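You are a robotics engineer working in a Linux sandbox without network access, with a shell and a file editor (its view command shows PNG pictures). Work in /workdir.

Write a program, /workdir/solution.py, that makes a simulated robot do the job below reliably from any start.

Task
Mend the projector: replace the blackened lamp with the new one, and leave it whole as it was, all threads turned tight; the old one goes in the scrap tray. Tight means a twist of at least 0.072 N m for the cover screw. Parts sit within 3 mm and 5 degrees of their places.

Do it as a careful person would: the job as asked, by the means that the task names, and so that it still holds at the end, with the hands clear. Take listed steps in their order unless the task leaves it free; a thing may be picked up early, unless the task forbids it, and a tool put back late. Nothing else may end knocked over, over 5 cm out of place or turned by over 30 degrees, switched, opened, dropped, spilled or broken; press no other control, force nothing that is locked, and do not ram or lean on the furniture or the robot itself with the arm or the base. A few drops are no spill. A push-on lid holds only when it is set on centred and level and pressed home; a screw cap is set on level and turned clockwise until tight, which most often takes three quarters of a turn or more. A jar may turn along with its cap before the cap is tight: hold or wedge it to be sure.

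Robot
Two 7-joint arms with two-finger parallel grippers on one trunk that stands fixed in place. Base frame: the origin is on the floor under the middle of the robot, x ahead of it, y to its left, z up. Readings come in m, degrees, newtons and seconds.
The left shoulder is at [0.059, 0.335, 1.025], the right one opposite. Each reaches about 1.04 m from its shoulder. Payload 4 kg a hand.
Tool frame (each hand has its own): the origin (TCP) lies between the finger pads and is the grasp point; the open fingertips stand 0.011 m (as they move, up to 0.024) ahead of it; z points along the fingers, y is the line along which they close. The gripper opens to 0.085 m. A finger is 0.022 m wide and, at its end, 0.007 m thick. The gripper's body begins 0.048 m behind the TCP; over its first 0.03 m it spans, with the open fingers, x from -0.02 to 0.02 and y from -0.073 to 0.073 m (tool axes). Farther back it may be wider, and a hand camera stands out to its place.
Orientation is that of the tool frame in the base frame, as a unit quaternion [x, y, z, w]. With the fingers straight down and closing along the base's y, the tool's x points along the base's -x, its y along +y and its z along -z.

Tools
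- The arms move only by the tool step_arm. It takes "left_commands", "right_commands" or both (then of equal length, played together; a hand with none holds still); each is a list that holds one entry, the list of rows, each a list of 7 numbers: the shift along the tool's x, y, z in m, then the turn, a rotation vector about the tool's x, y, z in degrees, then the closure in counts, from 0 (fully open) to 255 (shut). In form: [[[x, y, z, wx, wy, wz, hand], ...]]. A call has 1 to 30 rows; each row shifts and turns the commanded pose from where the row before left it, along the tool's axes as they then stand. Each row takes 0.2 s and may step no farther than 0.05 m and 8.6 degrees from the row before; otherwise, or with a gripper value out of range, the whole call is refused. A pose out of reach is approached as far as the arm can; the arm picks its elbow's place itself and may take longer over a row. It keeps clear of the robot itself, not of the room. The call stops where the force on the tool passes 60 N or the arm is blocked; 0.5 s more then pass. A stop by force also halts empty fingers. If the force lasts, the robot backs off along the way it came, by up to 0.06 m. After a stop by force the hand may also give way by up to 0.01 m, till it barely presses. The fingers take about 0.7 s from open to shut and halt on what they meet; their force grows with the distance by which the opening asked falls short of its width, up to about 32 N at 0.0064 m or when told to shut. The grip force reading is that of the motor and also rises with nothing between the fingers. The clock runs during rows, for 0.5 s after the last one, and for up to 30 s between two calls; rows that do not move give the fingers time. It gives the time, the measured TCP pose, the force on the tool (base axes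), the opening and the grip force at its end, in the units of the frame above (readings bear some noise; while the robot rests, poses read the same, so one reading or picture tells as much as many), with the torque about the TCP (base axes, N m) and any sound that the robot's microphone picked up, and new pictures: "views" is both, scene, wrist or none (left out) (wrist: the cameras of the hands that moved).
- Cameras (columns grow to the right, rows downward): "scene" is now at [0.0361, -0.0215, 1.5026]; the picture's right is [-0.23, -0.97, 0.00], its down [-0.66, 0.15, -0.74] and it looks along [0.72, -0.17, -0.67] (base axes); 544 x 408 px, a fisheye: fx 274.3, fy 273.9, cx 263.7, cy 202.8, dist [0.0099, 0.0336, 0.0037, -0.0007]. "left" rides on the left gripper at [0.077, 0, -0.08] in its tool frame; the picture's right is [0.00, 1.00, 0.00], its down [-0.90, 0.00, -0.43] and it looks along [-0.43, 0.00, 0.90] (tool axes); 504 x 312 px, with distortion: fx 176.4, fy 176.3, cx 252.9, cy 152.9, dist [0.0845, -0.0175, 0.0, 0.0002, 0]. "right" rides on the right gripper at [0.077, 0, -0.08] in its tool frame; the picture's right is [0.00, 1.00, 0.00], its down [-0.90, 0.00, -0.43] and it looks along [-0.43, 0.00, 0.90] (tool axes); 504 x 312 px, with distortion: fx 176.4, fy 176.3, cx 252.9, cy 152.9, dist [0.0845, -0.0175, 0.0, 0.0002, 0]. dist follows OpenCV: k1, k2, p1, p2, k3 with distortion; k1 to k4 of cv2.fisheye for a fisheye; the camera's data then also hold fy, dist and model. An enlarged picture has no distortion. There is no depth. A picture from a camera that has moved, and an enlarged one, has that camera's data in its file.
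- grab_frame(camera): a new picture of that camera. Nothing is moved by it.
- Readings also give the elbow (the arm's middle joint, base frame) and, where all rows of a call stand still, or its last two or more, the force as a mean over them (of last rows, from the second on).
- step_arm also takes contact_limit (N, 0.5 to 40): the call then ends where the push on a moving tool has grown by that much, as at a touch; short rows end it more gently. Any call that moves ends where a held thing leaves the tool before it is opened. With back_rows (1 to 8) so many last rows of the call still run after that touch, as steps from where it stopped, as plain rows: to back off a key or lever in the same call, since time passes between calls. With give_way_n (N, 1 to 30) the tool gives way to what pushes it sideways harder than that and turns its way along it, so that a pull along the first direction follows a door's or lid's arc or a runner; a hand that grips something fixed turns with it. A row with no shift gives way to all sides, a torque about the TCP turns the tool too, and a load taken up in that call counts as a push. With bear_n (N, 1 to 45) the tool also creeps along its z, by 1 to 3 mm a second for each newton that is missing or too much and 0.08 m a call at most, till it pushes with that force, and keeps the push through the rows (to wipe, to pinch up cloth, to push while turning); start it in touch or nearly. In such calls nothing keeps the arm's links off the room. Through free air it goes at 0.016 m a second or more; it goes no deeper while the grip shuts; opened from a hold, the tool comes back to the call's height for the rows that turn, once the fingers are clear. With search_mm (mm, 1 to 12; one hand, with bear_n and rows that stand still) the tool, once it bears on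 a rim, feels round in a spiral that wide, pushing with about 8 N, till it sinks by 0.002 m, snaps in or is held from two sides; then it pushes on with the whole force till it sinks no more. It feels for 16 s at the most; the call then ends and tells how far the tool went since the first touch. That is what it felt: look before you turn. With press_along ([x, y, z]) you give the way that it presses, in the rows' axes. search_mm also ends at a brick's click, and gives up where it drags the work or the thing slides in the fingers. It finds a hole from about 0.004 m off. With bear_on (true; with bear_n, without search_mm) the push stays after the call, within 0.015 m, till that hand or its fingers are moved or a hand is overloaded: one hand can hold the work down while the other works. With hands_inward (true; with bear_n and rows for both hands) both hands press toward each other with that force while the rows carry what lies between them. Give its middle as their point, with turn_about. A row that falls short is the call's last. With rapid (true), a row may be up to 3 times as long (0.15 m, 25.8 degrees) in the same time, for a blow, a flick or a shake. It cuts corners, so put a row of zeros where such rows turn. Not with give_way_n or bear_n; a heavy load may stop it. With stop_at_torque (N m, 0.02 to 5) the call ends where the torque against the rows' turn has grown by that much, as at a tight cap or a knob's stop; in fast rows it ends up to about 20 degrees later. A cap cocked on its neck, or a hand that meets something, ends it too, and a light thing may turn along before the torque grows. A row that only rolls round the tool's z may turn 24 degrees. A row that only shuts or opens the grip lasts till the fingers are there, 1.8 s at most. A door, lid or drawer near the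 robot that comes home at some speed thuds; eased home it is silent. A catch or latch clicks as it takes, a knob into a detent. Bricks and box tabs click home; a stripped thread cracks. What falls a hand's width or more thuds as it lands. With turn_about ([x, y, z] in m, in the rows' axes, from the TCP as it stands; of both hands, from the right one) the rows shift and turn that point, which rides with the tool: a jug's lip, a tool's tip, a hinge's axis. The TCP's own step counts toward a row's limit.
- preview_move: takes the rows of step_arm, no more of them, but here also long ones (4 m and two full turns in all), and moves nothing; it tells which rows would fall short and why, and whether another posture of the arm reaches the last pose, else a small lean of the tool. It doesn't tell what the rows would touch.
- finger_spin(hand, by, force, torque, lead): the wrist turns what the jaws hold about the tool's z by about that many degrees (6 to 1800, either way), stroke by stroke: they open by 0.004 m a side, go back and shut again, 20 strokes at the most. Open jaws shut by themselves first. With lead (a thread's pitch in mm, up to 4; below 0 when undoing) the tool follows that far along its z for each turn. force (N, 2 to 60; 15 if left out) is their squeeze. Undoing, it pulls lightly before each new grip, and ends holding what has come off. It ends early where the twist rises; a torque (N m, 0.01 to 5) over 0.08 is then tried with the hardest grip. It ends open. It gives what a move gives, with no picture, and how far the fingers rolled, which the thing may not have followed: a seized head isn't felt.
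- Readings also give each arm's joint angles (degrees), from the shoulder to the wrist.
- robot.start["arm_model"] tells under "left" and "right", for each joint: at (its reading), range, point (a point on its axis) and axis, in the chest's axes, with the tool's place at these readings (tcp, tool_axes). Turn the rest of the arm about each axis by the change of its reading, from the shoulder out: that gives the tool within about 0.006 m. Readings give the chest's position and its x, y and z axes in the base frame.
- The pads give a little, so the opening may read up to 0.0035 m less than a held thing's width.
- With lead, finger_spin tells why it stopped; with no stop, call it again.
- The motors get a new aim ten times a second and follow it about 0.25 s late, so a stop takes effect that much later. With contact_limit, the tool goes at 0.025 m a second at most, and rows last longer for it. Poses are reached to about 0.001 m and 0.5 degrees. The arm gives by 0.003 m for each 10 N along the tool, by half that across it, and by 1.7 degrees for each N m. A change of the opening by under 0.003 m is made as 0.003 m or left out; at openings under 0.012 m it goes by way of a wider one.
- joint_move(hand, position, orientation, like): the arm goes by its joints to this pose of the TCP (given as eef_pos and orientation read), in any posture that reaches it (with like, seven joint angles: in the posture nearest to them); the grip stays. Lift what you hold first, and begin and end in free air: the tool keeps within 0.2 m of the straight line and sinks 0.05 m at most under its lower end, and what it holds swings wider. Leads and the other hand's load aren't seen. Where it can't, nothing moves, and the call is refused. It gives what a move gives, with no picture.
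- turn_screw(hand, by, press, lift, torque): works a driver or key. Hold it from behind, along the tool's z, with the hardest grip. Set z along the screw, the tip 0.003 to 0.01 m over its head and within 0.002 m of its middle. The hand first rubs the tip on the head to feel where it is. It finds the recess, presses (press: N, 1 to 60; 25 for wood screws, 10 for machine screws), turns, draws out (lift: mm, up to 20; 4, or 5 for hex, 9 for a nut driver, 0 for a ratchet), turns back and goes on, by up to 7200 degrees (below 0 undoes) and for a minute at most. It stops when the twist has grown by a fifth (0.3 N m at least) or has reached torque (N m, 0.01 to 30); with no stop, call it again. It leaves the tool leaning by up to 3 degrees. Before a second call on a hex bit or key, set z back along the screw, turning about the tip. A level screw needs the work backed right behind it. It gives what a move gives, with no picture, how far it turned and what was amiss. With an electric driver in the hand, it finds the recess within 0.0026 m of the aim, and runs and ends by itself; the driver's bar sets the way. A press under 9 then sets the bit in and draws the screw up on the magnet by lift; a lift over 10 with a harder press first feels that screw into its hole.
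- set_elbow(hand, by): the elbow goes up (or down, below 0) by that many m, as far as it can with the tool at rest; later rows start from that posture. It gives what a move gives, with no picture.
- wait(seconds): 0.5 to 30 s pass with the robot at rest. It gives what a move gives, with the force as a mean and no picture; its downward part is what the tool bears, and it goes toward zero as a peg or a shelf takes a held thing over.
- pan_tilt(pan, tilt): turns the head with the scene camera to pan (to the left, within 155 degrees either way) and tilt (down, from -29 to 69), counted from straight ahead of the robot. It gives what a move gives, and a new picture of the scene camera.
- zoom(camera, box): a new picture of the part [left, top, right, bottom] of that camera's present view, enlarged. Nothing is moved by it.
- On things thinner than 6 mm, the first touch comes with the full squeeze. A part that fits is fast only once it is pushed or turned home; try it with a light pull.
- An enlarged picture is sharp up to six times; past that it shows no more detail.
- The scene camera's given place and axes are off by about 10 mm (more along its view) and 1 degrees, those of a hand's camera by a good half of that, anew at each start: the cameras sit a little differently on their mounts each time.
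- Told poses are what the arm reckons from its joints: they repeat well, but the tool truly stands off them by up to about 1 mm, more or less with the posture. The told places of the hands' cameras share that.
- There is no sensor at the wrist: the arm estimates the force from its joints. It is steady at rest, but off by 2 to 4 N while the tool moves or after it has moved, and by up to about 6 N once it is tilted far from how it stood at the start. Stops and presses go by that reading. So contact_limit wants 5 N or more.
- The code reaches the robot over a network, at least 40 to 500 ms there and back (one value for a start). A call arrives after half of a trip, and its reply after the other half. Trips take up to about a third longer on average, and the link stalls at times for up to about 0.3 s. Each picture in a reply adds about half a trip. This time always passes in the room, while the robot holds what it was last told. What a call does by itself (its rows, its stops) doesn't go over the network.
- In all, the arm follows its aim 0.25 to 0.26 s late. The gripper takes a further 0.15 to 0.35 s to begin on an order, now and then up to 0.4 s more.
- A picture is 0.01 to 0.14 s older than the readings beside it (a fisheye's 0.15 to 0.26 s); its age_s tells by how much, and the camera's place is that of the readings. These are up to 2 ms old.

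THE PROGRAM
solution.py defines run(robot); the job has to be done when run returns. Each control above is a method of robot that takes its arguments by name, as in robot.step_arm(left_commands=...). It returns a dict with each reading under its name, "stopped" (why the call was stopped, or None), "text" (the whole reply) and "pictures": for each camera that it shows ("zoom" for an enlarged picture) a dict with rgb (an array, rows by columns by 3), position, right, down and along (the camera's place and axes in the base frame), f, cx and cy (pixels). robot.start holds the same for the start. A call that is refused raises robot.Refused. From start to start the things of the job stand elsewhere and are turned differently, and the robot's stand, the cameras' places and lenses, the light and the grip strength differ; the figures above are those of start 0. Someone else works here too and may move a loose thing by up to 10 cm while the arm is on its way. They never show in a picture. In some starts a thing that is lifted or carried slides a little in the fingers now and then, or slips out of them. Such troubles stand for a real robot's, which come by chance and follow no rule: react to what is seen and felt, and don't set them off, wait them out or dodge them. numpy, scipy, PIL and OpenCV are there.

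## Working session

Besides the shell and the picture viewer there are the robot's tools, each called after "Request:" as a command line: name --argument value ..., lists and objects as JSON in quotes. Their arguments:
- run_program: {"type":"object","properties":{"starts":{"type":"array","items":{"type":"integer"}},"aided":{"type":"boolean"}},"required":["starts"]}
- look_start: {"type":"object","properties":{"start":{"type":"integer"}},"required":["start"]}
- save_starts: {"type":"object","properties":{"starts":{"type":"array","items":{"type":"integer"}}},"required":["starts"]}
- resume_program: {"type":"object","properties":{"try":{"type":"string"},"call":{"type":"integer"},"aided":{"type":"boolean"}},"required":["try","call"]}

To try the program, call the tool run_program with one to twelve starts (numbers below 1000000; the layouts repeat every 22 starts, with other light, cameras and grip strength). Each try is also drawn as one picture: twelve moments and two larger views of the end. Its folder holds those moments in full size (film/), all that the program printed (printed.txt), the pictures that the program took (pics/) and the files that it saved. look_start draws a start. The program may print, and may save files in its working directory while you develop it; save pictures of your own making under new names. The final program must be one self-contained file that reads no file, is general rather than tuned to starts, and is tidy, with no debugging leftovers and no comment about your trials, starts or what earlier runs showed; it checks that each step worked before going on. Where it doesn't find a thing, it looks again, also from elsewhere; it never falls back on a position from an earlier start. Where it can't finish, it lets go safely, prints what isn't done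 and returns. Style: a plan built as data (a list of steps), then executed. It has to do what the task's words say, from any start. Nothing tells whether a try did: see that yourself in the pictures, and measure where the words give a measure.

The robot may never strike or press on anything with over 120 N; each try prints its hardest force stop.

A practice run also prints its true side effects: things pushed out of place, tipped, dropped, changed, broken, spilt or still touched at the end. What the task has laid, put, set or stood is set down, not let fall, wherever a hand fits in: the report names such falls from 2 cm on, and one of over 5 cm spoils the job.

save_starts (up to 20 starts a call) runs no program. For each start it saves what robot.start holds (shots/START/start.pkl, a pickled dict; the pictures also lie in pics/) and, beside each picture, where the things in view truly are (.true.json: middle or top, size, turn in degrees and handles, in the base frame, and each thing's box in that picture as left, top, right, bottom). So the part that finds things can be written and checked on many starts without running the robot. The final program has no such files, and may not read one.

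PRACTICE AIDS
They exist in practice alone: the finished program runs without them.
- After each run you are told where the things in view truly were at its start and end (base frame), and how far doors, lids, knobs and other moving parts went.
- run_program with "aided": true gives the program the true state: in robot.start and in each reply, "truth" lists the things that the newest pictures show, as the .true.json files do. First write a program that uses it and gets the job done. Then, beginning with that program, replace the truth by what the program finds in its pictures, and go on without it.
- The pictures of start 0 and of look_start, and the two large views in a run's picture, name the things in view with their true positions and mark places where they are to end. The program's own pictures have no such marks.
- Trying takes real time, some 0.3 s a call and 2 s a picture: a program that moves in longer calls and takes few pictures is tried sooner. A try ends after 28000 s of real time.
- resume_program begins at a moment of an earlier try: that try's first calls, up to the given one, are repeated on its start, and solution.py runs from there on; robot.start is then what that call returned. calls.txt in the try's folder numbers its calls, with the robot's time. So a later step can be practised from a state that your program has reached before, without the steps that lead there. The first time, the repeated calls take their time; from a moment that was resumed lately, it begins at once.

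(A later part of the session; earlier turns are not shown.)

```bash
cd /workdir; grep -E "RES|slots|after swivel|Trace|Error" runs/067_start0/log.txt | sed -E 's/  +/ /g' | cut -c1-400
```

```text
 166 c101 after swivel angle -8.6 tip [-0.0176 0.0027 0.0851] handle [-0.0061 0.0002 0.009 ] w 0.0336 {'name': 'stubby screwdriver', 'centre': [0.616, -0.155, 0.826], 'size': [0.095, 0.036, 0.033], 'yaw': -68.0, 'tilt': 79, 'foot_top_z': [0.776, 0.877], 'handles': [[0.614, -0.15, 0.852]]}
 174 c107 slots v006 score 0.81 bearing 7.6 [-0.2 0.4] [(-82.0, 0, 0.887, [1.0, -0.4])]
 207 c125 RES 0 1 (0, 0) turned 6 -42: -0.0,-0.3 z1.1 T-0.17 F0,4,1 | -42: 0.0,-0.3 z1.1 T-0.17 F-0,2,5 | -27: 0.0,-0.9 z1.0 T0.07 F-0,0,7 | -12: 0.8,-1.1 z0.5 T0.09 F-1,0,6 | 3: 1.5,-1.7 z0.3 T-0.05 F-0,-1,7 | 18: 2.0,-2.4 z0.6 T-0.01 F4,-2,8 | 34: 3.2,-2.9 z0.8 T-0.08 F6,-3,5 | -41: -7.5,8.5 z-3.4 T0.04 F0,3,5 | -27: -0.4,2.3 z-3.2 T0.06 F-2,2,5 | -11: 0.4,1.9 z-3.0 T-0.03 F1,5,7
 209 c129 slots v009 score 0.81 bearing 7.7 [ 0.1 -0.5] [(-82.0, 0, 0.887, [0.8, -0.8])]
 240 c145 RES 1 1 (0, 0) turned 2 -35: -0.2,-0.1 z0.9 T-0.01 F-0,2,1 | -35: -0.3,-0.2 z0.9 T0.00 F-1,2,5 | -20: 0.4,0.1 z0.8 T-0.01 F-3,1,7 | -5: 0.4,-0.4 z0.4 T0.00 F-1,-1,5 | 10: 0.9,-1.2 z0.5 T0.04 F-1,-2,7 | 25: 1.4,-1.8 z0.6 T0.01 F1,-2,6 | 40: 1.7,-2.5 z0.6 T-0.05 F2,-4,6 | -35: 2.3,-1.6 z0.4 T0.04 F4,-4,7 | -20: -0.7,2.0 z0.0 T0.00 F3,-2,7 | -5: -0.6,2.2 z0.1 T0.13 F3,-2,7
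 243 c150 slots v012 score 0.81 bearing 13.9 [-0.1 0.4] [(-76.0, 0, 0.887, [1.0, 0.7])]
 273 c165 RES 0 1 (1, 0) turned 2 42: 0.2,-0.1 z1.1 T-0.08 F-0,3,1 | 42: 0.2,-0.2 z1.1 T-0.08 F-1,3,5 | -33: 0.2,-0.3 z1.1 T-0.02 F-2,1,6 | -18: 0.3,-0.1 z1.3 T-0.01 F-2,1,7 | -2: 0.7,-0.8 z1.2 T0.01 F-2,2,9 | 12: 0.7,-0.4 z1.2 T0.00 F-2,2,8 | 27: 0.2,-0.2 z0.9 T0.04 F-2,0,6 | 42: 0.6,-0.9 z0.7 T-0.03 F1,2,8 | -33: 1.4,-1.2 z0.8 T-0.04 F3,-1,8 | -18: 2.3,-1.4 z0.4 T-0.04 F5,-2,7
 275 c169 slots v015 score 0.81 bearing 9.4 [ 0. -0.5] [(-80.0, 0, 0.887, [0.7, -0.8])]
 307 c187 RES 1 1 (-1, 0) turned -1 -37: 0.6,-0.2 z1.3 T-0.14 F-0,3,2 | -37: 0.4,-0.2 z1.3 T-0.13 F0,2,5 | -22: -0.2,-0.7 z1.0 T0.00 F-2,2,7 | -7: 0.2,-0.7 z1.0 T0.16 F-0,0,7 | 8: -0.1,-0.4 z1.1 T0.02 F-2,2,6 | 23: -2.1,-0.1 z-0.9 T0.02 F-4,-0,6 | 38: -0.1,-0.1 z-1.1 T0.07 F-2,0,5 | -37: 0.5,0.4 z-1.0 T0.02 F-2,-1,7 | -22: 0.8,0.1 z-0.8 T0.08 F-1,2,7 | -7: 1.0,0.0 z-1.3 T0.20 F-1,1,5
 310 c192 slots v018 score 0.82 bearing 15.1 [-0.1 0.4] [(-74.0, 0, 0.887, [0.7, 0.6])]
 344 c210 RES 0 -1 (0, 1) turned -45 -19: 0.0,-1.1 z-0.3 T0.04 F0,4,0 | -19: 0.2,-1.8 z-0.7 T0.01 F-1,2,5 | -34: 0.4,-1.1 z-0.8 T0.05 F-1,-1,6 | 41: 1.0,-0.5 z-0.7 T0.02 F-1,-1,7 | 26: 1.0,-0.8 z-0.6 T0.05 F2,-2,7 | 11: 1.0,-0.6 z-0.8 T-0.17 F1,-2,8 | -4: 0.8,-0.5 z-1.8 T-0.03 F3,-2,6 | -19: 0.6,-0.8 z-1.9 T-0.01 F4,-2,7 | -34: -0.6,0.2 z-1.7 T0.14 F1,-3,6 | 41: -0.7,0.5 z-1.8 T0.32 F2,-3,6
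 346 c214 slots v021 score 0.82 bearing 9.4 [ 0.2 -0.8] [(-81.0, 0, 0.887, [1.3, -0.7])]
 380 c232 RES 1 -1 (0, -1) turned -31 -7: -0.1,-0.6 z-0.1 T0.09 F-0,1,1 | -7: -0.1,-0.4 z0.0 T0.09 F-1,-0,5 | -21: -0.2,0.2 z-0.4 T-0.01 F-4,-1,7 | -37: 0.1,-0.2 z-1.4 T-0.11 F-3,1,5 | 39: -0.3,-0.0 z-1.4 T-0.03 F-3,1,7 | 23: -0.0,0.1 z-1.1 T-0.12 F-2,2,8 | 8: 0.0,0.4 z-1.2 T-0.08 F-1,0,6 | -7: -0.0,0.2 z-2.1 T-0.13 F-3,2,6 | -21: -0.2,0.5 z-2.3 T0.08 F-4,0,7 | -36: -0.4,0.6 z-2.3 T0.26 F-2,2,8
 383 c237 slots v024 score 0.77 bearing 61.6 [-0.1 0.4] [(-119.0, 0, 0.887, [0.8, 0.0])]
 416 c255 RES 0 1 (2, 0) turned 0 -6: -0.4,0.5 z0.8 T0.06 F-0,2,1 | -6: -0.4,0.5 z0.8 T0.06 F-1,2,4 | 9: -0.1,0.1 z0.8 T-0.11 F-1,3,7 | 25: 0.0,-0.2 z1.0 T0.03 F-2,1,6 | 39: 0.4,-0.5 z1.0 T-0.07 F-2,1,6 | -36: 0.6,-0.1 z0.9 T-0.12 F-1,2,6 | -20: 0.7,0.1 z0.9 T0.02 F-1,1,6 | -6: 0.1,0.0 z1.0 T0.02 F-0,0,7 | 10: 0.2,-0.1 z0.7 T-0.14 F0,-1,5 | 24: 0.9,0.1 z0.8 T-0.05 F1,2,7
 418 c259 slots v027 score 0.81 bearing 67.4 [ 0.1 -0.6] [(-112.0, 0, 0.887, [1.5, -0.6])]
 452 c277 RES 1 1 (-2, 0) turned 115 -5: -0.0,1.6 z-1.8 T-0.01 F-1,4,2 | -5: 0.0,1.6 z-1.8 T-0.05 F-2,3,3 | 10: 0.1,1.1 z-1.8 T-0.16 F-2,3,9 | 26: 0.3,-0.0 z-1.8 T-0.23 F-2,5,6 | 40: 0.3,-0.3 z-1.9 T-0.08 F-1,4,8 | -35: 0.9,-0.8 z-1.9 T-0.10 F-1,4,8 | -20: 1.4,-0.8 z-1.8 T-0.01 F2,4,7 | -5: 1.9,-1.1 z-1.8 T0.04 F3,2,7 | 10: 2.6,-1.4 z-1.7 T0.07 F4,1,9 | 25: 3.1,-1.5 z-1.8 T-0.18 F8,1,6
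 455 c282 slots v030 score 0.80 bearing 60.6 [-0.1 0.4] [(-119.0, 0, 0.887, [0.7, 0.2])]
 489 c301 RES 0 -1 (0, 2) turned -1 26: -0.2,0.2 z1.2 T-0.05 F-2,3,1 | 26: -0.1,0.3 z1.2 T-0.06 F-3,2,5 | 10: 0.1,0.5 z1.2 T-0.01 F-2,2,4 | -4: 0.4,1.0 z1.1 T-0.13 F-3,2,6 | -20: 0.1,0.9 z1.0 T0.05 F-1,3,6 | -34: 0.2,0.8 z1.3 T-0.07 F-1,4,8 | 41: -0.5,-2.8 z-1.0 T-0.02 F0,2,6 | 25: -0.7,-2.1 z-0.9 T0.00 F-4,-0,6 | 11: -0.7,-1.2 z-0.9 T-0.08 F-5,0,7 | -4: -0.5,-0.9 z-2.1 T0.12 F-4,0,7
 492 c306 slots v033 score 0.81 bearing 1.8 [ 0.1 -0.7] [(3.0, 0, 0.888, [1.2, -0.6])]
 526 c325 RES 1 -1 (0, -2) turned -116 1: 0.1,0.1 z-1.4 T0.00 F-2,4,1 | 1: 0.1,0.3 z-1.4 T0.00 F-2,4,4 | -14: -0.6,0.0 z-1.5 T-0.09 F-2,1,6 | -29: -0.9,-0.2 z-1.4 T-0.07 F-1,2,5 | -44: -1.2,0.0 z-1.4 T-0.20 F-6,1,5 | 31: -0.8,0.4 z-1.5 T-0.15 F-4,3,5 | 16: -0.0,0.8 z-1.6 T-0.06 F-6,1,4 | 1: 0.3,0.7 z-1.6 T0.05 F-4,3,5 | -14: 0.3,0.5 z-1.7 T0.07 F-4,4,6 | -29: 0.2,0.2 z-1.5 T0.24 F-3,6,6
 530 c330 slots v036 score 0.77 bearing 58.6 [-0.1 0.4] [(-120.0, 0, 0.887, [0.8, 0.0])]
 564 c348 RES 0 -1 (0, 0) turned 1 27: 0.2,0.4 z1.4 T0.04 F-1,2,1 | 27: 0.2,0.2 z1.4 T-0.01 F-2,2,4 | 12: -0.3,0.1 z1.3 T-0.04 F-2,2,7 | -2: 0.1,0.3 z1.3 T-0.06 F-2,2,7 | -17: -0.2,0.2 z1.3 T-0.02 F-2,2,7 | -33: -0.5,-1.4 z-0.3 T0.21 F-3,-1,5 | 42: -0.4,-1.3 z-0.5 T0.05 F-4,-1,7 | 28: 0.0,-0.8 z-0.6 T0.00 F-6,-1,8 | 13: -0.1,-0.6 z-0.6 T-0.11 F-6,0,6 | -3: -0.2,-0.5 z-1.5 T0.02 F-5,-3,5
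 567 c353 slots v039 score 0.80 bearing 67.5 [ 0.2 -0.7] [(-113.0, 0, 0.887, [1.3, -0.4])]
 598 c369 RES 1 -1 (0, 0) turned 0 25: -0.1,0.0 z1.5 T0.09 F-1,3,2 | 25: -0.1,0.0 z1.5 T0.09 F-2,2,6 | 10: -0.2,0.0 z1.5 T-0.03 F-4,2,7 | -5: 0.1,0.4 z1.4 T-0.05 F-2,0,5 | -19: -0.2,0.6 z1.4 T-0.06 F-2,0,8 | -35: 0.3,0.8 z0.9 T-0.17 F-2,4,8 | 40: -0.4,1.4 z0.9 T-0.25 F-3,5,7 | 25: -0.7,1.8 z1.0 T0.03 F-3,4,8 | 11: -0.3,-1.0 z-0.8 T0.03 F-4,4,7 | -5: -0.1,-0.8 z-2.0 T0.17 F-3,5,6
```

```bash
cd /workdir && wc -l src/* && cat src/00_head* src/10_parts*
```

```text
   115 src/00_head.py
   266 src/10_parts.py
   247 src/20_vision.py
   369 src/30_arm.py
   493 src/40_bench.py
   509 src/50_job.py
    61 src/60_plan.py
  2060 total
"""Replace the projector's blackened lamp with the new one.

The head camera finds the parts and the hand cameras measure them, both by matching known outlines.  The stubby
screwdriver breaks the cover screws loose and gives them their last, tight turn; the fingers spin them out and in.
While the cover is off, the screws stand in the two hollow pegs on the board.

Lengths are in metres and angles in degrees.  A pose is a 4 x 4 matrix, in the base frame unless said otherwise.
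"""
from collections import namedtuple
from functools import lru_cache
from itertools import product, takewhile

import cv2
import numpy as np
from scipy.linalg import block_diag
from scipy.ndimage import map_coordinates
from scipy.spatial import ConvexHull
from scipy.spatial.transform import Rotation


class Trouble(Exception):
    """A step did not work."""


# ---------------------------------------------------------------------------------------------------- geometry

X, Y, Z = np.eye(3)
MM = 0.001


def frame(position=(0, 0, 0), axes=np.eye(3)):
    pose = np.eye(4)
    pose[:3, :3], pose[:3, 3] = axes, position
    return pose


def turn(vector):
    """The pose that turns by a rotation vector."""
    return frame(axes=Rotation.from_rotvec(vector, degrees=True).as_matrix())


def turn_of(pose):
    return Rotation.from_matrix(pose[:3, :3]).as_rotvec(degrees=True)


def turned_about(pose, point, vector):
    return frame(point) @ turn(vector) @ frame(-np.asarray(point)) @ pose


def shifted(pose, by):
    return frame(by) @ pose


def at_least(pose, height):
    return shifted(pose, max(height - pose[2, 3], 0) * Z)


def inverse(pose):
    return np.linalg.inv(pose)


def apply(pose, points):
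    return np.asarray(points) @ pose[:3, :3].T + pose[:3, 3]


def unit(vector):
    return vector / (np.linalg.norm(vector, axis=-1, keepdims=True) + 1e-12)


def distance(a, b):
    return float(np.linalg.norm(np.subtract(a, b)))


def level_distance(a, b):
    return np.linalg.norm(np.subtract(a, b)[..., :2], axis=-1)


def angle_between(a, b):
    return np.degrees(np.arccos(np.clip(np.sum(unit(a) * unit(b), axis=-1), -1, 1)))


def swing_between(a, b):
    """The least rotation vector that takes direction a to direction b."""
    return unit(np.cross(a, b)) * angle_between(a, b)


def bearing(vector):
    return np.degrees(np.arctan2(vector[1], vector[0]))


def wrapped(angle, period=360):
    return (angle + period / 2) % period - period / 2


def pointing(heading, tilt=0, roll=0):
    """A hand that points down, leans by tilt towards heading and is rolled; unrolled, its camera trails."""
    return frame(axes=Rotation.from_euler("ZYZ", [heading, 180 - tilt, roll], degrees=True).as_matrix())


def gap_between(a, b):
    """How far apart two boxes are at least; each is given by its eight corners."""
    sides_a, sides_b = unit(a[[1, 2, 4]] - a[0]), unit(b[[1, 2, 4]] - b[0])
    axes = np.vstack([sides_a, sides_b, unit(np.cross(sides_a[:, None], sides_b).reshape(9, 3))])
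    a, b = a @ axes.T, b @ axes.T
    return np.maximum(a.min(axis=0) - b.max(axis=0), b.min(axis=0) - a.max(axis=0)).max()


def freedom(shifts, turns, axes=np.eye(3)):
    """How far a pose may be off: in millimetres along each axis, and in degrees about it."""
    return block_diag(axes * shifts * MM, axes * np.radians(turns))


def is_near(pose, other, within, degrees):
    error = inverse(pose) @ other
    return np.linalg.norm(error[:3, 3]) < within and np.linalg.norm(turn_of(error)) < degrees


# ---------------------------------------------------------------------------------------------------- the parts

# A tint is a mix of red, green and blue that is higher on a shape than round it.
DARK, LIGHT = (-.33, -.33, -.33), (.33, .33, .33)
RED, AMBER, BLUE, STEEL = (.8, -1, 0), (.4, 0, -.9), (-1, -.4, 1.2), (1.3, 0, -1)
ANY, HIDES = None, ()  # any edge will do; the shape only hides others
FOREIGN = "foreign"  # any hue that differs from the surface round about


class Shape:
    """A convex body or patch, or a single edge with the tint on its right.  Its points are given in millimetres."""

    def __init__(self, points, tint):
        self.points, self.tint = MM * np.array(points, float), tint
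        self.box = np.array(list(product(*zip(self.points.min(axis=0), self.points.max(axis=0)))))
        self.solid = np.linalg.matrix_rank(self.points - self.points[0], 1e-6) == 3
        if self.solid:
            self.faces = np.unique(ConvexHull(self.points).equations.round(7), axis=0) + [0, 0, 0, 0.1 * MM]

    def hides(self, eye, points):
        if not self.solid:
            return np.zeros(len(points), bool)
        start, end = self.faces @ np.append(eye, 1), points @ self.faces[:, :3].T + self.faces[:, 3]
        crossing = start / (start - end + 1e-15)
        enters = np.where(start > 0, np.where(end < 0, crossing, 1), 0).max(axis=1)
        return enters < np.where((start <= 0) & (end > 0), crossing, 1).min(axis=1)


def in_sight(eye, points, in_the_way):
    """Which of the points can be seen past the (shapes, pose) pairs."""
    seen = np.ones(len(points), bool)
    for shapes, pose in in_the_way:
        back = inverse(pose)
        local_eye, local_points = apply(back, eye), apply(back, points)
        for shape in shapes:
            seen &= ~shape.hides(local_eye, local_points)
    return seen


def lathe(profile, tint, at=(0, 0), squareness=2):
    """A body round the z axis, from (height, radius) pairs."""
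    angles = np.linspace(0, 2 * np.pi, 32, endpoint=False)
    ring = np.stack([np.cos(angles), np.sin(angles)], axis=1)
    ring = ring / np.linalg.norm(ring, squareness, axis=1, keepdims=True)
    return Shape([(*(at + radius * way), height) for height, radius in profile for way in ring], tint)


def block(xs, ys, zs, tint=HIDES):
    return Shape(list(product(xs, ys, zs)), tint)


def mirrored(tint, *edges):
    """The edges, and their images on the other side of y = 0."""
    return [Shape(ends, tint) for a, b in edges for ends in ([a, b], np.multiply([b, a], [1, -1, 1]))]


def middle_of(shapes):
    corners = np.vstack([shape.box for shape in shapes])
    return (corners.min(axis=0) + corners.max(axis=0)) / 2


def radius_of(shapes):
    return np.linalg.norm(np.vstack([shape.points for shape in shapes]) - middle_of(shapes), axis=1).max()


# The open fingers as their own camera sees them, in the tool frame.
FINGER_RIMS = mirrored(
    DARK, [(9.56, -49.3, 9.38), (9.56, -43.7, 9.38)], [(6, -42.5, 11), (-5, -42.5, 11)],
    [(-10.91, -42.5, 3), (-10.91, -42.5, -24)], [(-10.91, -43.5, -26.25), (-10.91, -46, -26.25)],
    [(7, -55.77, -22), (7, -55.77, -11)], [(7, -68.44, -33.77), (7, -62.34, -31.56)])
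FINGER_SEAMS = mirrored(
    DARK, [(10.91, -43.95, -23), (10.91, -43.95, 4)], [(10.91, -48.9, -26.36), (10.91, -45.1, -26.36)],
    [(10.91, -49.05, -8), (10.91, -49.05, -24)])

# The projector and all that sits in it share one frame: on the deck, under the middle of the lamp; the lens is to -x.
DECK_HEIGHT, COVER_TOP = 0.0672, 0.0763
POSTS = [(36.5, 15), (-36.5, -15)]
GATE = block((-73, -66), (-52, 52), (-5, 73))
PROJECTOR = [
    block((-136, 58), (-58, 58), (-57, -5), BLUE), block((-132, -73), (-30, 30), (-5, 59), BLUE), GATE,
    block((-179, -132), (-19, 19), (15, 53), DARK), lathe([(0, 15.1), (12.9, 15.1)], HIDES),
    *[lathe([(0, 4.5), (72, 4.5)], HIDES, at) for at in POSTS]]
DECK = [
    block((-45.4, 45.4), (-23, 23), [0], STEEL), lathe([(12.9, 15.1)], ANY), lathe([(12.9, 8.4)], DARK),
    *[lathe([(72, 4.5)], ANY, at) for at in POSTS], *[shape for shape in PROJECTOR if shape.tint is HIDES]]
COVER = [
    block((-49.9, 49.9), (-27, 27), (-4.7, 76.3), ANY),
    *[block((x - 1.48, x + 1.48), (-16.9, 16.9), [76.3], DARK) for x in 7.755 * np.arange(-2.5, 3)],
    *[block((-33.6, 33.6), [y], (z - 1.6, z + 1.6), DARK) for y in (-27, 27) for z in 42.2 + 8 * np.arange(-2, 3)]]
SHIELD = [lathe([(0, 19.5), (17.5, 19.5)], DARK), lathe([(17.5, 19.5), (44.6, 19.5)], ANY),
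          lathe([(44.6, 19.5), (65.7, 19.5), (66, 18.3)], DARK)]
LAMP_ENDS = [lathe([(0, 6.2), (0.6, 7.75), (16.1, 7.75)], AMBER),
             lathe([(48.9, 12.35), (52.7, 12.35), (55.5, 9.2), (57, 3)], ANY)]
BULB = [(16.1, 9.7), (19.1, 12.35), (48.9, 12.35)]
QUADRANTS = list(product((-1, 1), (-1, 1)))
TRAY = [Shape([(sx * x, sy * y, z) for x, y in ((70, 45), (65, 50)) for sx, sy in QUADRANTS for z in (0, 25)], RED)]
LEAFLET = [block((-150, 150), (-210, 210), (-5, 0), LIGHT)]

# The two hollow pegs for the screws, from between their tops, and the rest of the board that they stand on.
PEG_SPOTS = [(-22.6, 0), (22.6, 0)]
PEGS = [lathe([(-12, 8.15), (0, 8.15)], ANY, at) for at in PEG_SPOTS]
PEG_TOPS = [lathe([(0, 8.15)], ANY, at) for at in PEG_SPOTS]
PEG_HOLES = [lathe([(0, 2.9)], DARK, at) for at in PEG_SPOTS]
BOARD_CORNER = [Shape([(63, 45, -12), end], ANY) for end in ((-45, 45, -12), (63, -30, -12))]
BOARD = [block((-207, 63), (-215, 45), [-12], ANY),
         *[lathe([(-12, 13.8), (0, 13.8)], ANY, (x, 0)) for x in (-159.5, -90)],
         *[lathe([(0, 8.9)], DARK, (x, 0)) for x in (-159.5, -90)]]

# The screwdriver, from its tip along z.
DRIVER = [
    lathe([(0, 1), (1.5, 2.2), (3.4, 2.9), (15.4, 2.9)], DARK), lathe([(15.4, 2.8), (42.5, 2.8)], HIDES),
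    lathe([(42.5, 7), (43.8, 12.3), (45.5, 13.7), (54, 12.6)], RED, squareness=2.4),
    lathe([(54, 12.6), (63.3, 16.7), (77.9, 17.4), (88.9, 16.3)], DARK, squareness=2.4),
    lathe([(88.9, 16.3), (90, 14.6), (92.9, 8.8), (95.4, 1)], RED, squareness=2.4)]

# A cover screw, from under its head: the whole of it, the head's bevelled top and the four lands between its slots.
HEAD_HEIGHT, SHANK_LENGTH, THREAD_LENGTH = 0.0035, 0.007, 0.0028
SCREW = [lathe([(0, 4.5), (2.85, 4.5), (3.5, 3.7)], ANY), lathe([(-7, 1.5), (-6.5, 2), (0, 2)], ANY)]
HEAD_TOP = [lathe([(3.5, 3.7)], ANY), lathe([(2.85, 4.5), (3.5, 3.7)], ANY)]
LAND = [(.65, .65), (2.75, .65), (2.4, 1.5), (2, 2), (1.5, 2.4), (.65, 2.75)]
CROSS = [Shape([(sx * x, sy * y, 3.5) for x, y in LAND], ANY) for sx, sy in QUADRANTS]
MOUTH = [lathe([(0, 2.85)], ANY)]  # of a hole for it
# Its flanks mirror what it rests on: all that shows of a fallen one is what faces up.
SCREW_TOP = [lathe([(3.2, 4.2)], FOREIGN), lathe([(3.5, 3.7)], ANY), lathe([(3.5, 2.75)], ANY)]
SCREW_UNDERSIDE = [lathe([(0, 4.5)], FOREIGN), lathe([(-7, 1.5), (-6.5, 2), (0, 2)], ANY)]
SCREW_SIDE = mirrored(
    FOREIGN, [(-2, 0, -5.8), (-1.4, 1, -5.9)], [(-0.7, 1.85, -5.3), (-0.7, 1.75, -1.9)], [(2.2, 2, 4.2), (3.3, 0, 4.2)],
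    [(-3.9, 2.4, 0), (-3, 3.4, 0.2)], [(-2.6, 3.8, 1.1), (-2.6, 3.9, 3.6)]) + mirrored(
    LIGHT, [(-4.5, 0, 0), (-3.9, 2.25, 0)], [(-4.5, 0, 2.7), (-3.9, 2.25, 2.7)], [(-3.1, 2, 4.1), (-3.7, 0, 4.1)])

# How a thing can rest: its pose over the table, and the turns about the vertical that make it look different.
Stance = namedtuple("Stance", "pose turns")
ALL_ROUND, HALF_ROUND, EVERY_WAY = range(0, 360, 15), range(-90, 90, 10), range(0, 360, 30)

# How it is gripped: its width, the fingers' opening beforehand and the least gap that they need, the height on its
# axis where the pads go and the fingertips' least distance from what it rests on; for when it is not upright, the
# directions of the hand's camera from its axis and the hand's leans, best first; and the last stretch of the way
# down, on which the fingers are meant to touch.
Hold = namedtuple("Hold", "width opening least_gap height floor_gap headings leans touch", defaults=[0])
UPRIGHT_LEANS = (0, 5, -5, 10, -10, 15, -15, 20, -20, 25, -25)
PINCH_LEANS = (20, 25, 30, 15, 35, 40)
LYING_LEANS = (45, 40, 50, 35, 30, 25, 20, 10, 0)
BY_BULB = Hold(0.0247, 0.0407, 0.003, 0.036, 0.003, (180, 0), LYING_LEANS)
BY_BASE = Hold(0.0155, 0.0235, -0.008, 0.006, 0.003, (0,), (50, 45))
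BY_SLEEVE = Hold(0.039, 0.055, 0.003, 0.056, 0.003, (180, 0), LYING_LEANS)
BY_SIDES = Hold(0.054, 0.07, 0.003, 0.054, 0.003, (), ())
BY_HANDLE = Hold(0.035, 0.051, 0.003, 0.0735, 0.007, (180,), (25, 20, 30, 15, 10, 5))
BY_HANDLE_ANYHOW = BY_HANDLE._replace(headings=(180, 0), leans=(0, 10, 20, 30, 40))
BY_HEAD = Hold(0.009, 0.0135, 0.002, 0.0015, 0, (180, 0), (0, 15, 30, 45), 0.007)

FROM_ABOVE = 0.155, (0, 15, 30)  # a camera's distance and its slants
FAIR_MATCH, LIKELY_MATCH, CLEAR_MATCH, SURE_MATCH = 0.45, 0.53, 0.6, 0.75


def resting(height, turns, pitch=0):
    return Stance(frame(height * Z) @ turn(pitch * Y), turns)


def yaw_of(pose):
    return bearing(pose[:3, 1]) - 90


def is_upright(pose):
    return pose[2, 2] > 0.95


class Part:
    def __init__(self, name, shapes, stances, *holds):
        self.name, self.shapes, self.stances, self.holds = name, shapes, stances, holds
        self.middle, self.radius = middle_of(shapes), radius_of(shapes)
        self.pose = None  # while it is not known, or the part is in a hand
        self.origin = None  # where it was last picked up
        self.lost_at = None  # where the hand was when it last let go
        self.give = 4 if self.radius > 0.1 else 1.5  # millimetres that a match may raise or lower it
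        self.least_match, self.clarity = CLEAR_MATCH, 0  # the score that it needs to be believed, and the last one
        self.outlook = self.radius + 0.22, (30, 45, 15)  # from how far it is best looked at, and at what slants

    @property
    def centre(self):
        return apply(self.pose, self.middle)

    def places(self, spots, stance, yaws):
        """Its poses when it rests in that stance with its middle over one of the spots."""
        centred = shifted(stance.pose, -apply(stance.pose, self.middle) * [1, 1, 0])
        return [frame(spot) @ turn(yaw * Z) @ centred for spot in spots for yaw in yaws]

    def poses_at(self, spot):
        """The ways in which it can look when it rests on a spot of the table."""
        return [pose for stance in self.stances for pose in self.places([spot], stance, stance.turns)]

    def is_round(self, pose):
        return abs(pose[2, 2]) > 0.95 and len(self.stances[0].turns) == 1

    def slack(self, pose):
        """How far a match may shift and turn it while it rests."""
        return freedom((10, 10, self.give), (0, 0, 0 if self.is_round(pose) else 5))

    def boxes(self, pose):
        return [apply(pose, shape.box) for shape in self.shapes if shape.solid]

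    def share_in_sight(self, pose, eye, in_the_way):
        return in_sight(eye, np.vstack(self.boxes(pose)), in_the_way).mean()

    def grip_in(self, hand, pose):
        """Its pose in the frame of a hand that takes it.  What is round counts as turned like the hand."""
        return inverse(hand) @ pose @ turn(self.is_round(pose) * yaw_of(inverse(pose) @ hand) * Z)

    def grasps(self, pose, hold):
        """The poses of a hand that holds the part where it rests, each with a cost."""
        if is_upright(pose):
            headings, leans = yaw_of(pose) + np.array(ALL_ROUND if self.is_round(pose) else (0, 180)), UPRIGHT_LEANS
        else:
            headings, leans = bearing(pose[:3, 2]) + np.array(hold.headings), hold.leans
        floor = min(apply(pose, shape.points)[:, 2].min() for shape in self.shapes) + hold.floor_gap
        for (rank, lean), heading in product(enumerate(leans), headings):
            hand = pointing(heading, lean, 180)
            along = hand[:3, 2]
            tips = apply(pose, hold.height * Z) + PAD_DEPTH * along
            tips += along * max(floor + FINGER_HALF * abs(hand[2, 0]) - tips[2], 0) / along[2]
            yield 0.4 * rank, shifted(hand, tips - fingertips_ahead(hold.width) * along)


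class Socket:
    """A hole in a thing; the head of a loose screw in it stands so much over its mouth."""

    def __init__(self, thing, mouth, rise):
        self.thing, self.rise, self.offset = thing, rise, frame(mouth)
        self.places = [frame(mouth + rise * Z) @ turn(yaw * Z) for yaw in ALL_ROUND]

    @property
    def mouth(self):
        return self.thing.pose @ self.offset


class Screw(Part):
    ON_ITS_TIP, ON_ITS_HEAD = resting(SHANK_LENGTH, [0]), resting(HEAD_HEIGHT, [0], 180)
    ON_ITS_SIDE, TOPPLING = resting(0.0042, ALL_ROUND, 68), resting(0.012, ALL_ROUND, 105)
    LEANING_IN_A_HOLE = resting(0.0027, ALL_ROUND, 37)

    def __init__(self, hole, peg):
        super().__init__("cover screw", SCREW, [self.ON_ITS_HEAD, self.ON_ITS_SIDE], BY_HEAD)
        self.give, self.least_match, self.outlook = 0, LIKELY_MATCH, FROM_ABOVE
        self.hole, self.peg = hole, peg
        self.socket = hole  # which of the two it is in, if any
        self.slots = None  # their bearing in the projector's frame, when last seen
        self.driven = 0  # how far the driver has turned it since the fingers last did
        self.seated = None  # how far its head is felt over the cover when it is screwed in

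    def grasps(self, pose, hold):
        """The head goes between the lowest corners of the fingers, which touch what it rests on."""
        head, rise = apply(pose, hold.height * Z), self.socket.rise if self.socket else 0
        floor = apply(pose, self.shapes[0].points)[:, 2].min() - rise
        if self.is_round(pose):
            headings, rolls = ALL_ROUND, [0]
        else:
            headings, rolls = bearing(pose[:3, 2]) + np.array(hold.headings), (0, 6, -6, 12, -12)
        leans = PINCH_LEANS if is_upright(pose) else hold.leans
        for (rank, lean), heading, roll in product(enumerate(leans), headings, rolls):
            hand = turn(roll * pose[:3, 2]) @ pointing(heading, lean, 180)
            height = head[2] - floor - 0.012 * abs(hand[2, 1])
            inward = min(height / max(2 * hand[2, 0], 0.01), 0.0025)
            depth = (inward * hand[2, 0] - height) / hand[2, 2]
            pinched = apply(hand, [inward - FINGER_HALF, 0, fingertips_ahead(hold.width) - depth])
            yield 0.4 * rank + 0.1 * abs(roll), shifted(hand, head - pinched)
```

```bash
cd /workdir && cat src/20_vision*
```

```text
# ---------------------------------------------------------------------------------------------------- vision

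Match = namedtuple("Match", "pose score")
FAINT_EDGE = 0.012  # a slope of brightness, per pixel, that grain alone can give
UNSEEN = -9999 - 9999j  # the pixel of a point that another thing hides


def foreign(rgb, reach):
    """For each pixel, from 0 to 1: how much its hue differs from the usual one within so many pixels."""
    hue = np.log(0.05 + cv2.GaussianBlur(rgb, (0, 0), 1))
    hue -= hue.mean(axis=2, keepdims=True)
    usual = cv2.medianBlur(np.uint8(np.clip(128.5 + 200 * hue, 0, 255)), 2 * reach + 1)
    return np.tanh(np.linalg.norm(hue - (np.float32(usual) - 128) / 200, axis=2) / 0.1)


class View:
    """An undistorted picture, with the poses of its camera and of the hand or head that took it."""

    def __init__(self, picture, hand, mount):
        self.hand, self.camera = hand, hand @ mount
        self.eye, self.axes = self.camera[:3, 3], self.camera[:3, :3]
        self.f, self.centre = picture["f"], complex(picture["cx"], picture["cy"])
        self.rgb = picture["rgb"].astype(np.float32) / max(picture["rgb"].mean(), 1)
        self.slopes, self.in_the_way = {}, []
        self.heeded = np.ones(self.rgb.shape[:2], np.float32)

    def project(self, points):
        """Pixels as complex numbers: column + 1j * row."""
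        local = (np.asarray(points) - self.eye) @ self.axes
        return self.f * (local[..., 0] + 1j * local[..., 1]) / np.maximum(local[..., 2], MM) + self.centre

    def ray(self, pixel):
        offset = (pixel - self.centre) / self.f
        return unit(self.axes @ [offset.real, offset.imag, 1])

    def shows(self, pixels, margin=0):
        rows, columns = self.rgb.shape[:2]
        return ((pixels.real >= margin) & (pixels.real <= columns - 1 - margin)
                & (pixels.imag >= margin) & (pixels.imag <= rows - 1 - margin))

    def scale(self, point):
        """Pixels per metre at that point."""
        return self.f / max((point - self.eye) @ self.axes[:, 2], MM)

    def overlook(self, shapes, pose, margin):
        """Take no notice of what lies on the shapes, or within the margin round them."""
        for shape in shapes:
            pixels = self.project(apply(pose, shape.points))
            if abs(pixels).max() < 5000:
                hull = cv2.convexHull(np.int32([pixels.real, pixels.imag]).T.copy())
                cv2.fillConvexPoly(self.heeded, hull, 0)
                cv2.polylines(self.heeded, [hull], True, 0, 1 + min(int(2 * margin * self.scale(pose[:3, 3])), 99))

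    def slope(self, tint, blur):
        """The way and steepness in which a tint falls off; for tint None, any change, with its angle doubled."""
        if (tint, blur) not in self.slopes:
            image = foreign(self.rgb, 75) if tint is FOREIGN else self.rgb @ np.float32(tint) if tint else self.rgb
            image = cv2.GaussianBlur(image, (0, 0), blur)
            fall = -(cv2.Sobel(image, -1, 1, 0) + 1j * cv2.Sobel(image, -1, 0, 1)) / 8
            if tint is None:
                square = (fall ** 2).mean(axis=2)
                fall = square / np.sqrt(np.abs(square) + 1e-12)
            self.slopes[tint, blur] = (fall * self.heeded).astype(np.complex64)
        return self.slopes[tint, blur]

    def edges(self, tint, blur):
        """The slope, with all clear edges made equally steep."""
        if (tint, -blur) not in self.slopes:
            fall = self.slope(tint, blur)
            self.slopes[tint, -blur] = fall / np.hypot(np.abs(fall), np.float32(FAINT_EDGE / blur))
        return self.slopes[tint, -blur]


def told_axes(picture):
    return Rotation.from_matrix(np.stack([picture["right"], picture["down"], picture["along"]], axis=1)).as_matrix()


def best(matches):
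    return max(matches, key=lambda match: match.score, default=Match(None, -1))


def ranked(matches):
    return sorted(matches, key=lambda match: -match.score)


def pick_up_pixels(image, pixels):
    return map_coordinates(image, [pixels.imag, pixels.real], order=1)


def outline(view, shapes, pose, spacing):
    """For each tint: points along the outline of its shapes, with their pixels and outward normals."""
    tints, points, normals = [], [], []
    for shape in shapes:
        if shape.tint is HIDES:
            continue
        corners = view.project(apply(pose, shape.points))
        hull = cv2.convexHull(np.float32([corners.real, corners.imag]).T.copy(), returnPoints=False)[:, 0]
        loop = np.array([0, 1]) if len(corners) == 2 else np.append(hull, hull[0])
        run = np.append(0, np.cumsum(np.abs(np.diff(corners[loop]))))
        area = abs(np.sum(corners[loop[:-1]].conj() * corners[loop[1:]]).imag) / 2
        if len(corners) > 2 and not shape.solid and area < 1.7 * run[-1]:
            continue  # a patch too thin to be made out
        count = int(np.clip(run[-1] / spacing, 3, 80))
        at = np.interp((np.arange(count) + 0.5) * run[-1] / count, run, np.arange(len(loop)))
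        side = np.minimum(at.astype(int), len(loop) - 2)
        a, b, share = loop[side], loop[side + 1], (at - side)[:, None]
        tints += [shape.tint] * count
        points.append(apply(pose, shape.points[a] * (1 - share) + shape.points[b] * share))
        normals.append(-1j * np.exp(1j * np.angle(corners[b] - corners[a])))
    if not tints:
        return []
    points, normals = np.vstack(points), np.concatenate(normals)
    facing = in_sight(view.eye, points, [(shapes, pose)])
    pixels = np.where(in_sight(view.eye, points, view.in_the_way), view.project(points), UNSEEN)
    groups = {tint: facing & [tint == other for other in tints] for tint in dict.fromkeys(tints)}
    return [(tint, points[group], pixels[group], normals[group]) for tint, group in groups.items() if group.any()]


def agreement(slope, normals, tint):
    return (slope * np.conj(normals if tint else normals ** 2)).real


def score(view, shapes, pose):
    """How well the picture's edges run along the outline: 0 by chance, 1 at best, and less if little of it shows."""
    votes, shown, total = 0, 0, 0
    for tint, _, pixels, normals in outline(view, shapes, pose, 3):
        seen = view.shows(pixels, 2)
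        votes += agreement(pick_up_pixels(view.edges(tint, 1.2), pixels[seen]), normals[seen], tint).sum()
        shown, total = shown + seen.sum(), total + len(pixels)
    return float(votes / max(shown, 0.4 * total, 25))


def slide(view, shapes, pose, reach, blur, normal=Z):
    """The best match that is found by shifting the pose up to reach, in a plane with that normal."""
    middle = apply(pose, middle_of(shapes))
    span = int(reach * view.scale(middle)) + 2
    rows, columns = view.rgb.shape[:2]
    votes, count = np.zeros((2 * span + 1, 2 * span + 1), np.float32), 0
    for tint, _, pixels, normals in outline(view, shapes, pose, 2.5 * blur):
        edges = view.edges(tint, blur)
        count += len(pixels)
        for pixel, weight in zip(np.round(pixels), np.conj(normals if tint else normals ** 2).astype(np.complex64)):
            top, left = int(pixel.imag) - span, int(pixel.real) - span
            r0, r1 = max(top, 0), min(top + 2 * span + 1, rows)
            c0, c1 = max(left, 0), min(left + 2 * span + 1, columns)
            if r0 < r1 and c0 < c1:
                votes[r0 - top:r1 - top, c0 - left:c1 - left] += (edges[r0:r1, c0:c1] * weight).real
    row, column = np.unravel_index(votes.argmax(), votes.shape)
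    ray = view.ray(view.project(middle) + complex(column - span, row - span))
    moved = view.eye + ray * ((middle - view.eye) @ normal) / (ray @ normal)
    return Match(shifted(pose, moved - middle), float(votes.max()) / max(count, 15))


def fit(views, shapes, pose, slack, reaches=(6, 4, 3, 2, 1.5), pivot=None):
    """Draw the outline onto the nearest edges, looking for them less far in each round."""
    moved = np.zeros(6)
    for reach in reaches:
        about = apply(pose, middle_of(shapes)) if pivot is None else pivot
        steps = np.arange(-reach - 0.5, reach + 0.6, 0.5)
        levers, gaps = [np.zeros((0, 6))], [np.zeros(0)]
        for view in views:
            for tint, points, pixels, normals in outline(view, shapes, pose, 4):
                line = pixels[:, None] + steps * normals[:, None]
                steep = agreement(pick_up_pixels(view.slope(tint, 1.2), line), normals[:, None], tint)
                peak = steep[:, 1:-1].argmax(axis=1) + 1
                before, best, after = (steep[np.arange(len(peak)), peak + k] for k in (-1, 0, 1))
                gap = steps[peak] + 0.25 * (before - after) / np.minimum(before - 2 * best + after, -1e-9)
                good = (best > FAINT_EDGE) & (best >= np.maximum(before, after)) & view.shows(pixels, reach + 2)
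                offset = (pixels - view.centre) / view.f
                push = np.stack([normals.real, normals.imag, -(offset * np.conj(normals)).real], axis=1) @ view.axes.T
                push *= (view.f / np.maximum((points - view.eye) @ view.axes[:, 2], MM))[:, None]
                levers.append(np.hstack([push, np.cross(points - about, push)])[good] @ slack)
                gaps.append(gap[good])
        levers, gaps, step = np.vstack(levers), np.concatenate(gaps), np.zeros(6)
        for _ in range(5):
            weights = 1 / (1 + (3 * (gaps - levers @ step) / reach) ** 2)
            step = np.linalg.solve((levers.T * weights) @ levers + np.eye(6), (levers.T * weights) @ gaps - moved)
        moved += step
        shift, spin = np.split(slack @ step, 2)
        pose = shifted(turned_about(pose, about, np.degrees(spin)), shift)
    return Match(pose, float(np.mean([score(view, shapes, pose) for view in views])))


def locate(view, shapes, guesses, reach, slack):
    """The best match within reach of one of the guesses, the likeliest first; slack gives a pose's freedom."""
    blur = float(np.clip(round(1.5 * MM * view.scale(guesses[0][:3, 3])), 1, 3))
    rough = ranked(slide(view, shapes, guess, reach, blur) for guess in guesses)
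    return best(fit([view], shapes, pose, slack(pose)) for pose in [guesses[0]] + [match.pose for match in rough[:3]])


def spots_round(centre, radius, spacing):
    ticks = spacing * np.arange(-int(radius / spacing), int(radius / spacing) + 1)
    return centre + np.dstack([*np.meshgrid(ticks, ticks), np.zeros((len(ticks),) * 2)])


def sightings(views, part, shapes, centre, radius):
    """Rough matches for a part that rests within radius of a spot, best first.  The last view is the widest."""
    size, found = radius_of(shapes), []
    spacing = max(0.5 * size, 0.07)
    for spot in spots_round(centre, radius + spacing / 2, spacing).reshape(-1, 3):
        poses = part.poses_at(spot)
        middle = apply(poses[0], part.middle)
        margins = [(size + spacing / 2) * view.scale(middle) for view in views[:-1]] + [0]
        view = next((v for v, margin in zip(views, margins) if v.shows(v.project(middle), margin)), None)
        if not view or distance(spot, centre) > radius + spacing / 2:
            continue
        if part.share_in_sight(poses[0], view.eye, view.in_the_way) > 0.3:
            blur = float(np.clip(round(0.06 * size * view.scale(middle)), 1, 3))
            hidden, view.in_the_way = view.in_the_way, []
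            matches = ranked(slide(view, shapes, pose, 0.6 * spacing, blur) for pose in poses)
            found += [(match, view) for match in matches[:2]]
            view.in_the_way = hidden
    found.sort(key=lambda pair: -pair[0].score)
    fitted = [fit([view], shapes, match.pose, part.slack(match.pose), (8, 6, 4, 3, 2)) for match, view in found[:16]]
    distinct = []
    for match in ranked(fitted):
        if all(distance(match.pose[:3, 3], other.pose[:3, 3]) > 0.03 for other in distinct):
            distinct.append(match)
    return distinct


def specks(view, size):
    """The pixels where something so many pixels wide stands out from its surroundings, each with how much it does."""
    image = np.uint8(np.clip(50 * np.log(0.02 + view.rgb) + 160, 0, 255))
    odd = np.tanh(cv2.absdiff(cv2.medianBlur(image, 3), cv2.medianBlur(image, 4 * size + 1)).max(axis=2) / 10)
    merit = cv2.GaussianBlur(odd, (0, 0), size / 4) - 1.5 * cv2.GaussianBlur(odd, (0, 0), size)
    peaks = (merit == cv2.dilate(merit, np.ones((2 * size, 2 * size)))) & (merit * view.heeded > 0.1)
    pixels = np.argwhere(peaks) @ [1j, 1]
    return list(zip(merit[peaks] * view.shows(pixels, size), pixels))


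def bare_room(view, spots, sample):
    """For a grid of spots: how many cells it is to the rim of the plain surface that most of the sample lies on."""
    pixels, image = view.project(spots), np.log(0.02 + cv2.GaussianBlur(view.rgb, (0, 0), 1))
    colours = np.dstack([pick_up_pixels(image[..., channel], pixels) for channel in range(3)])
    edges = pick_up_pixels(np.abs(view.slope(None, 1)), pixels)

    def alike(some, colour, tolerance=0.12):
        return (np.ptp(some - colour, axis=-1) < tolerance) & (abs(some[..., 1] - colour[1]) < 0.35)

    sample = sample & alike(colours, max(colours[sample][::10], key=lambda one: alike(colours[sample], one).sum()))
    usual = np.median(colours[sample], axis=0)
    grain = np.percentile(np.ptp(colours[sample] - usual, axis=-1), 30)
    bare = view.shows(pixels, 3) & alike(colours, usual, 0.015 + 4.3 * grain)
    bare &= edges < 0.02 + 3 * np.median(edges[sample])
    patches = cv2.connectedComponents(cv2.erode(np.uint8(bare), np.ones((3, 3))), connectivity=4)[1]
    return 1 + cv2.distanceTransform(np.uint8((patches > 0) & np.isin(patches, patches[sample])), cv2.DIST_L2, 5)
```

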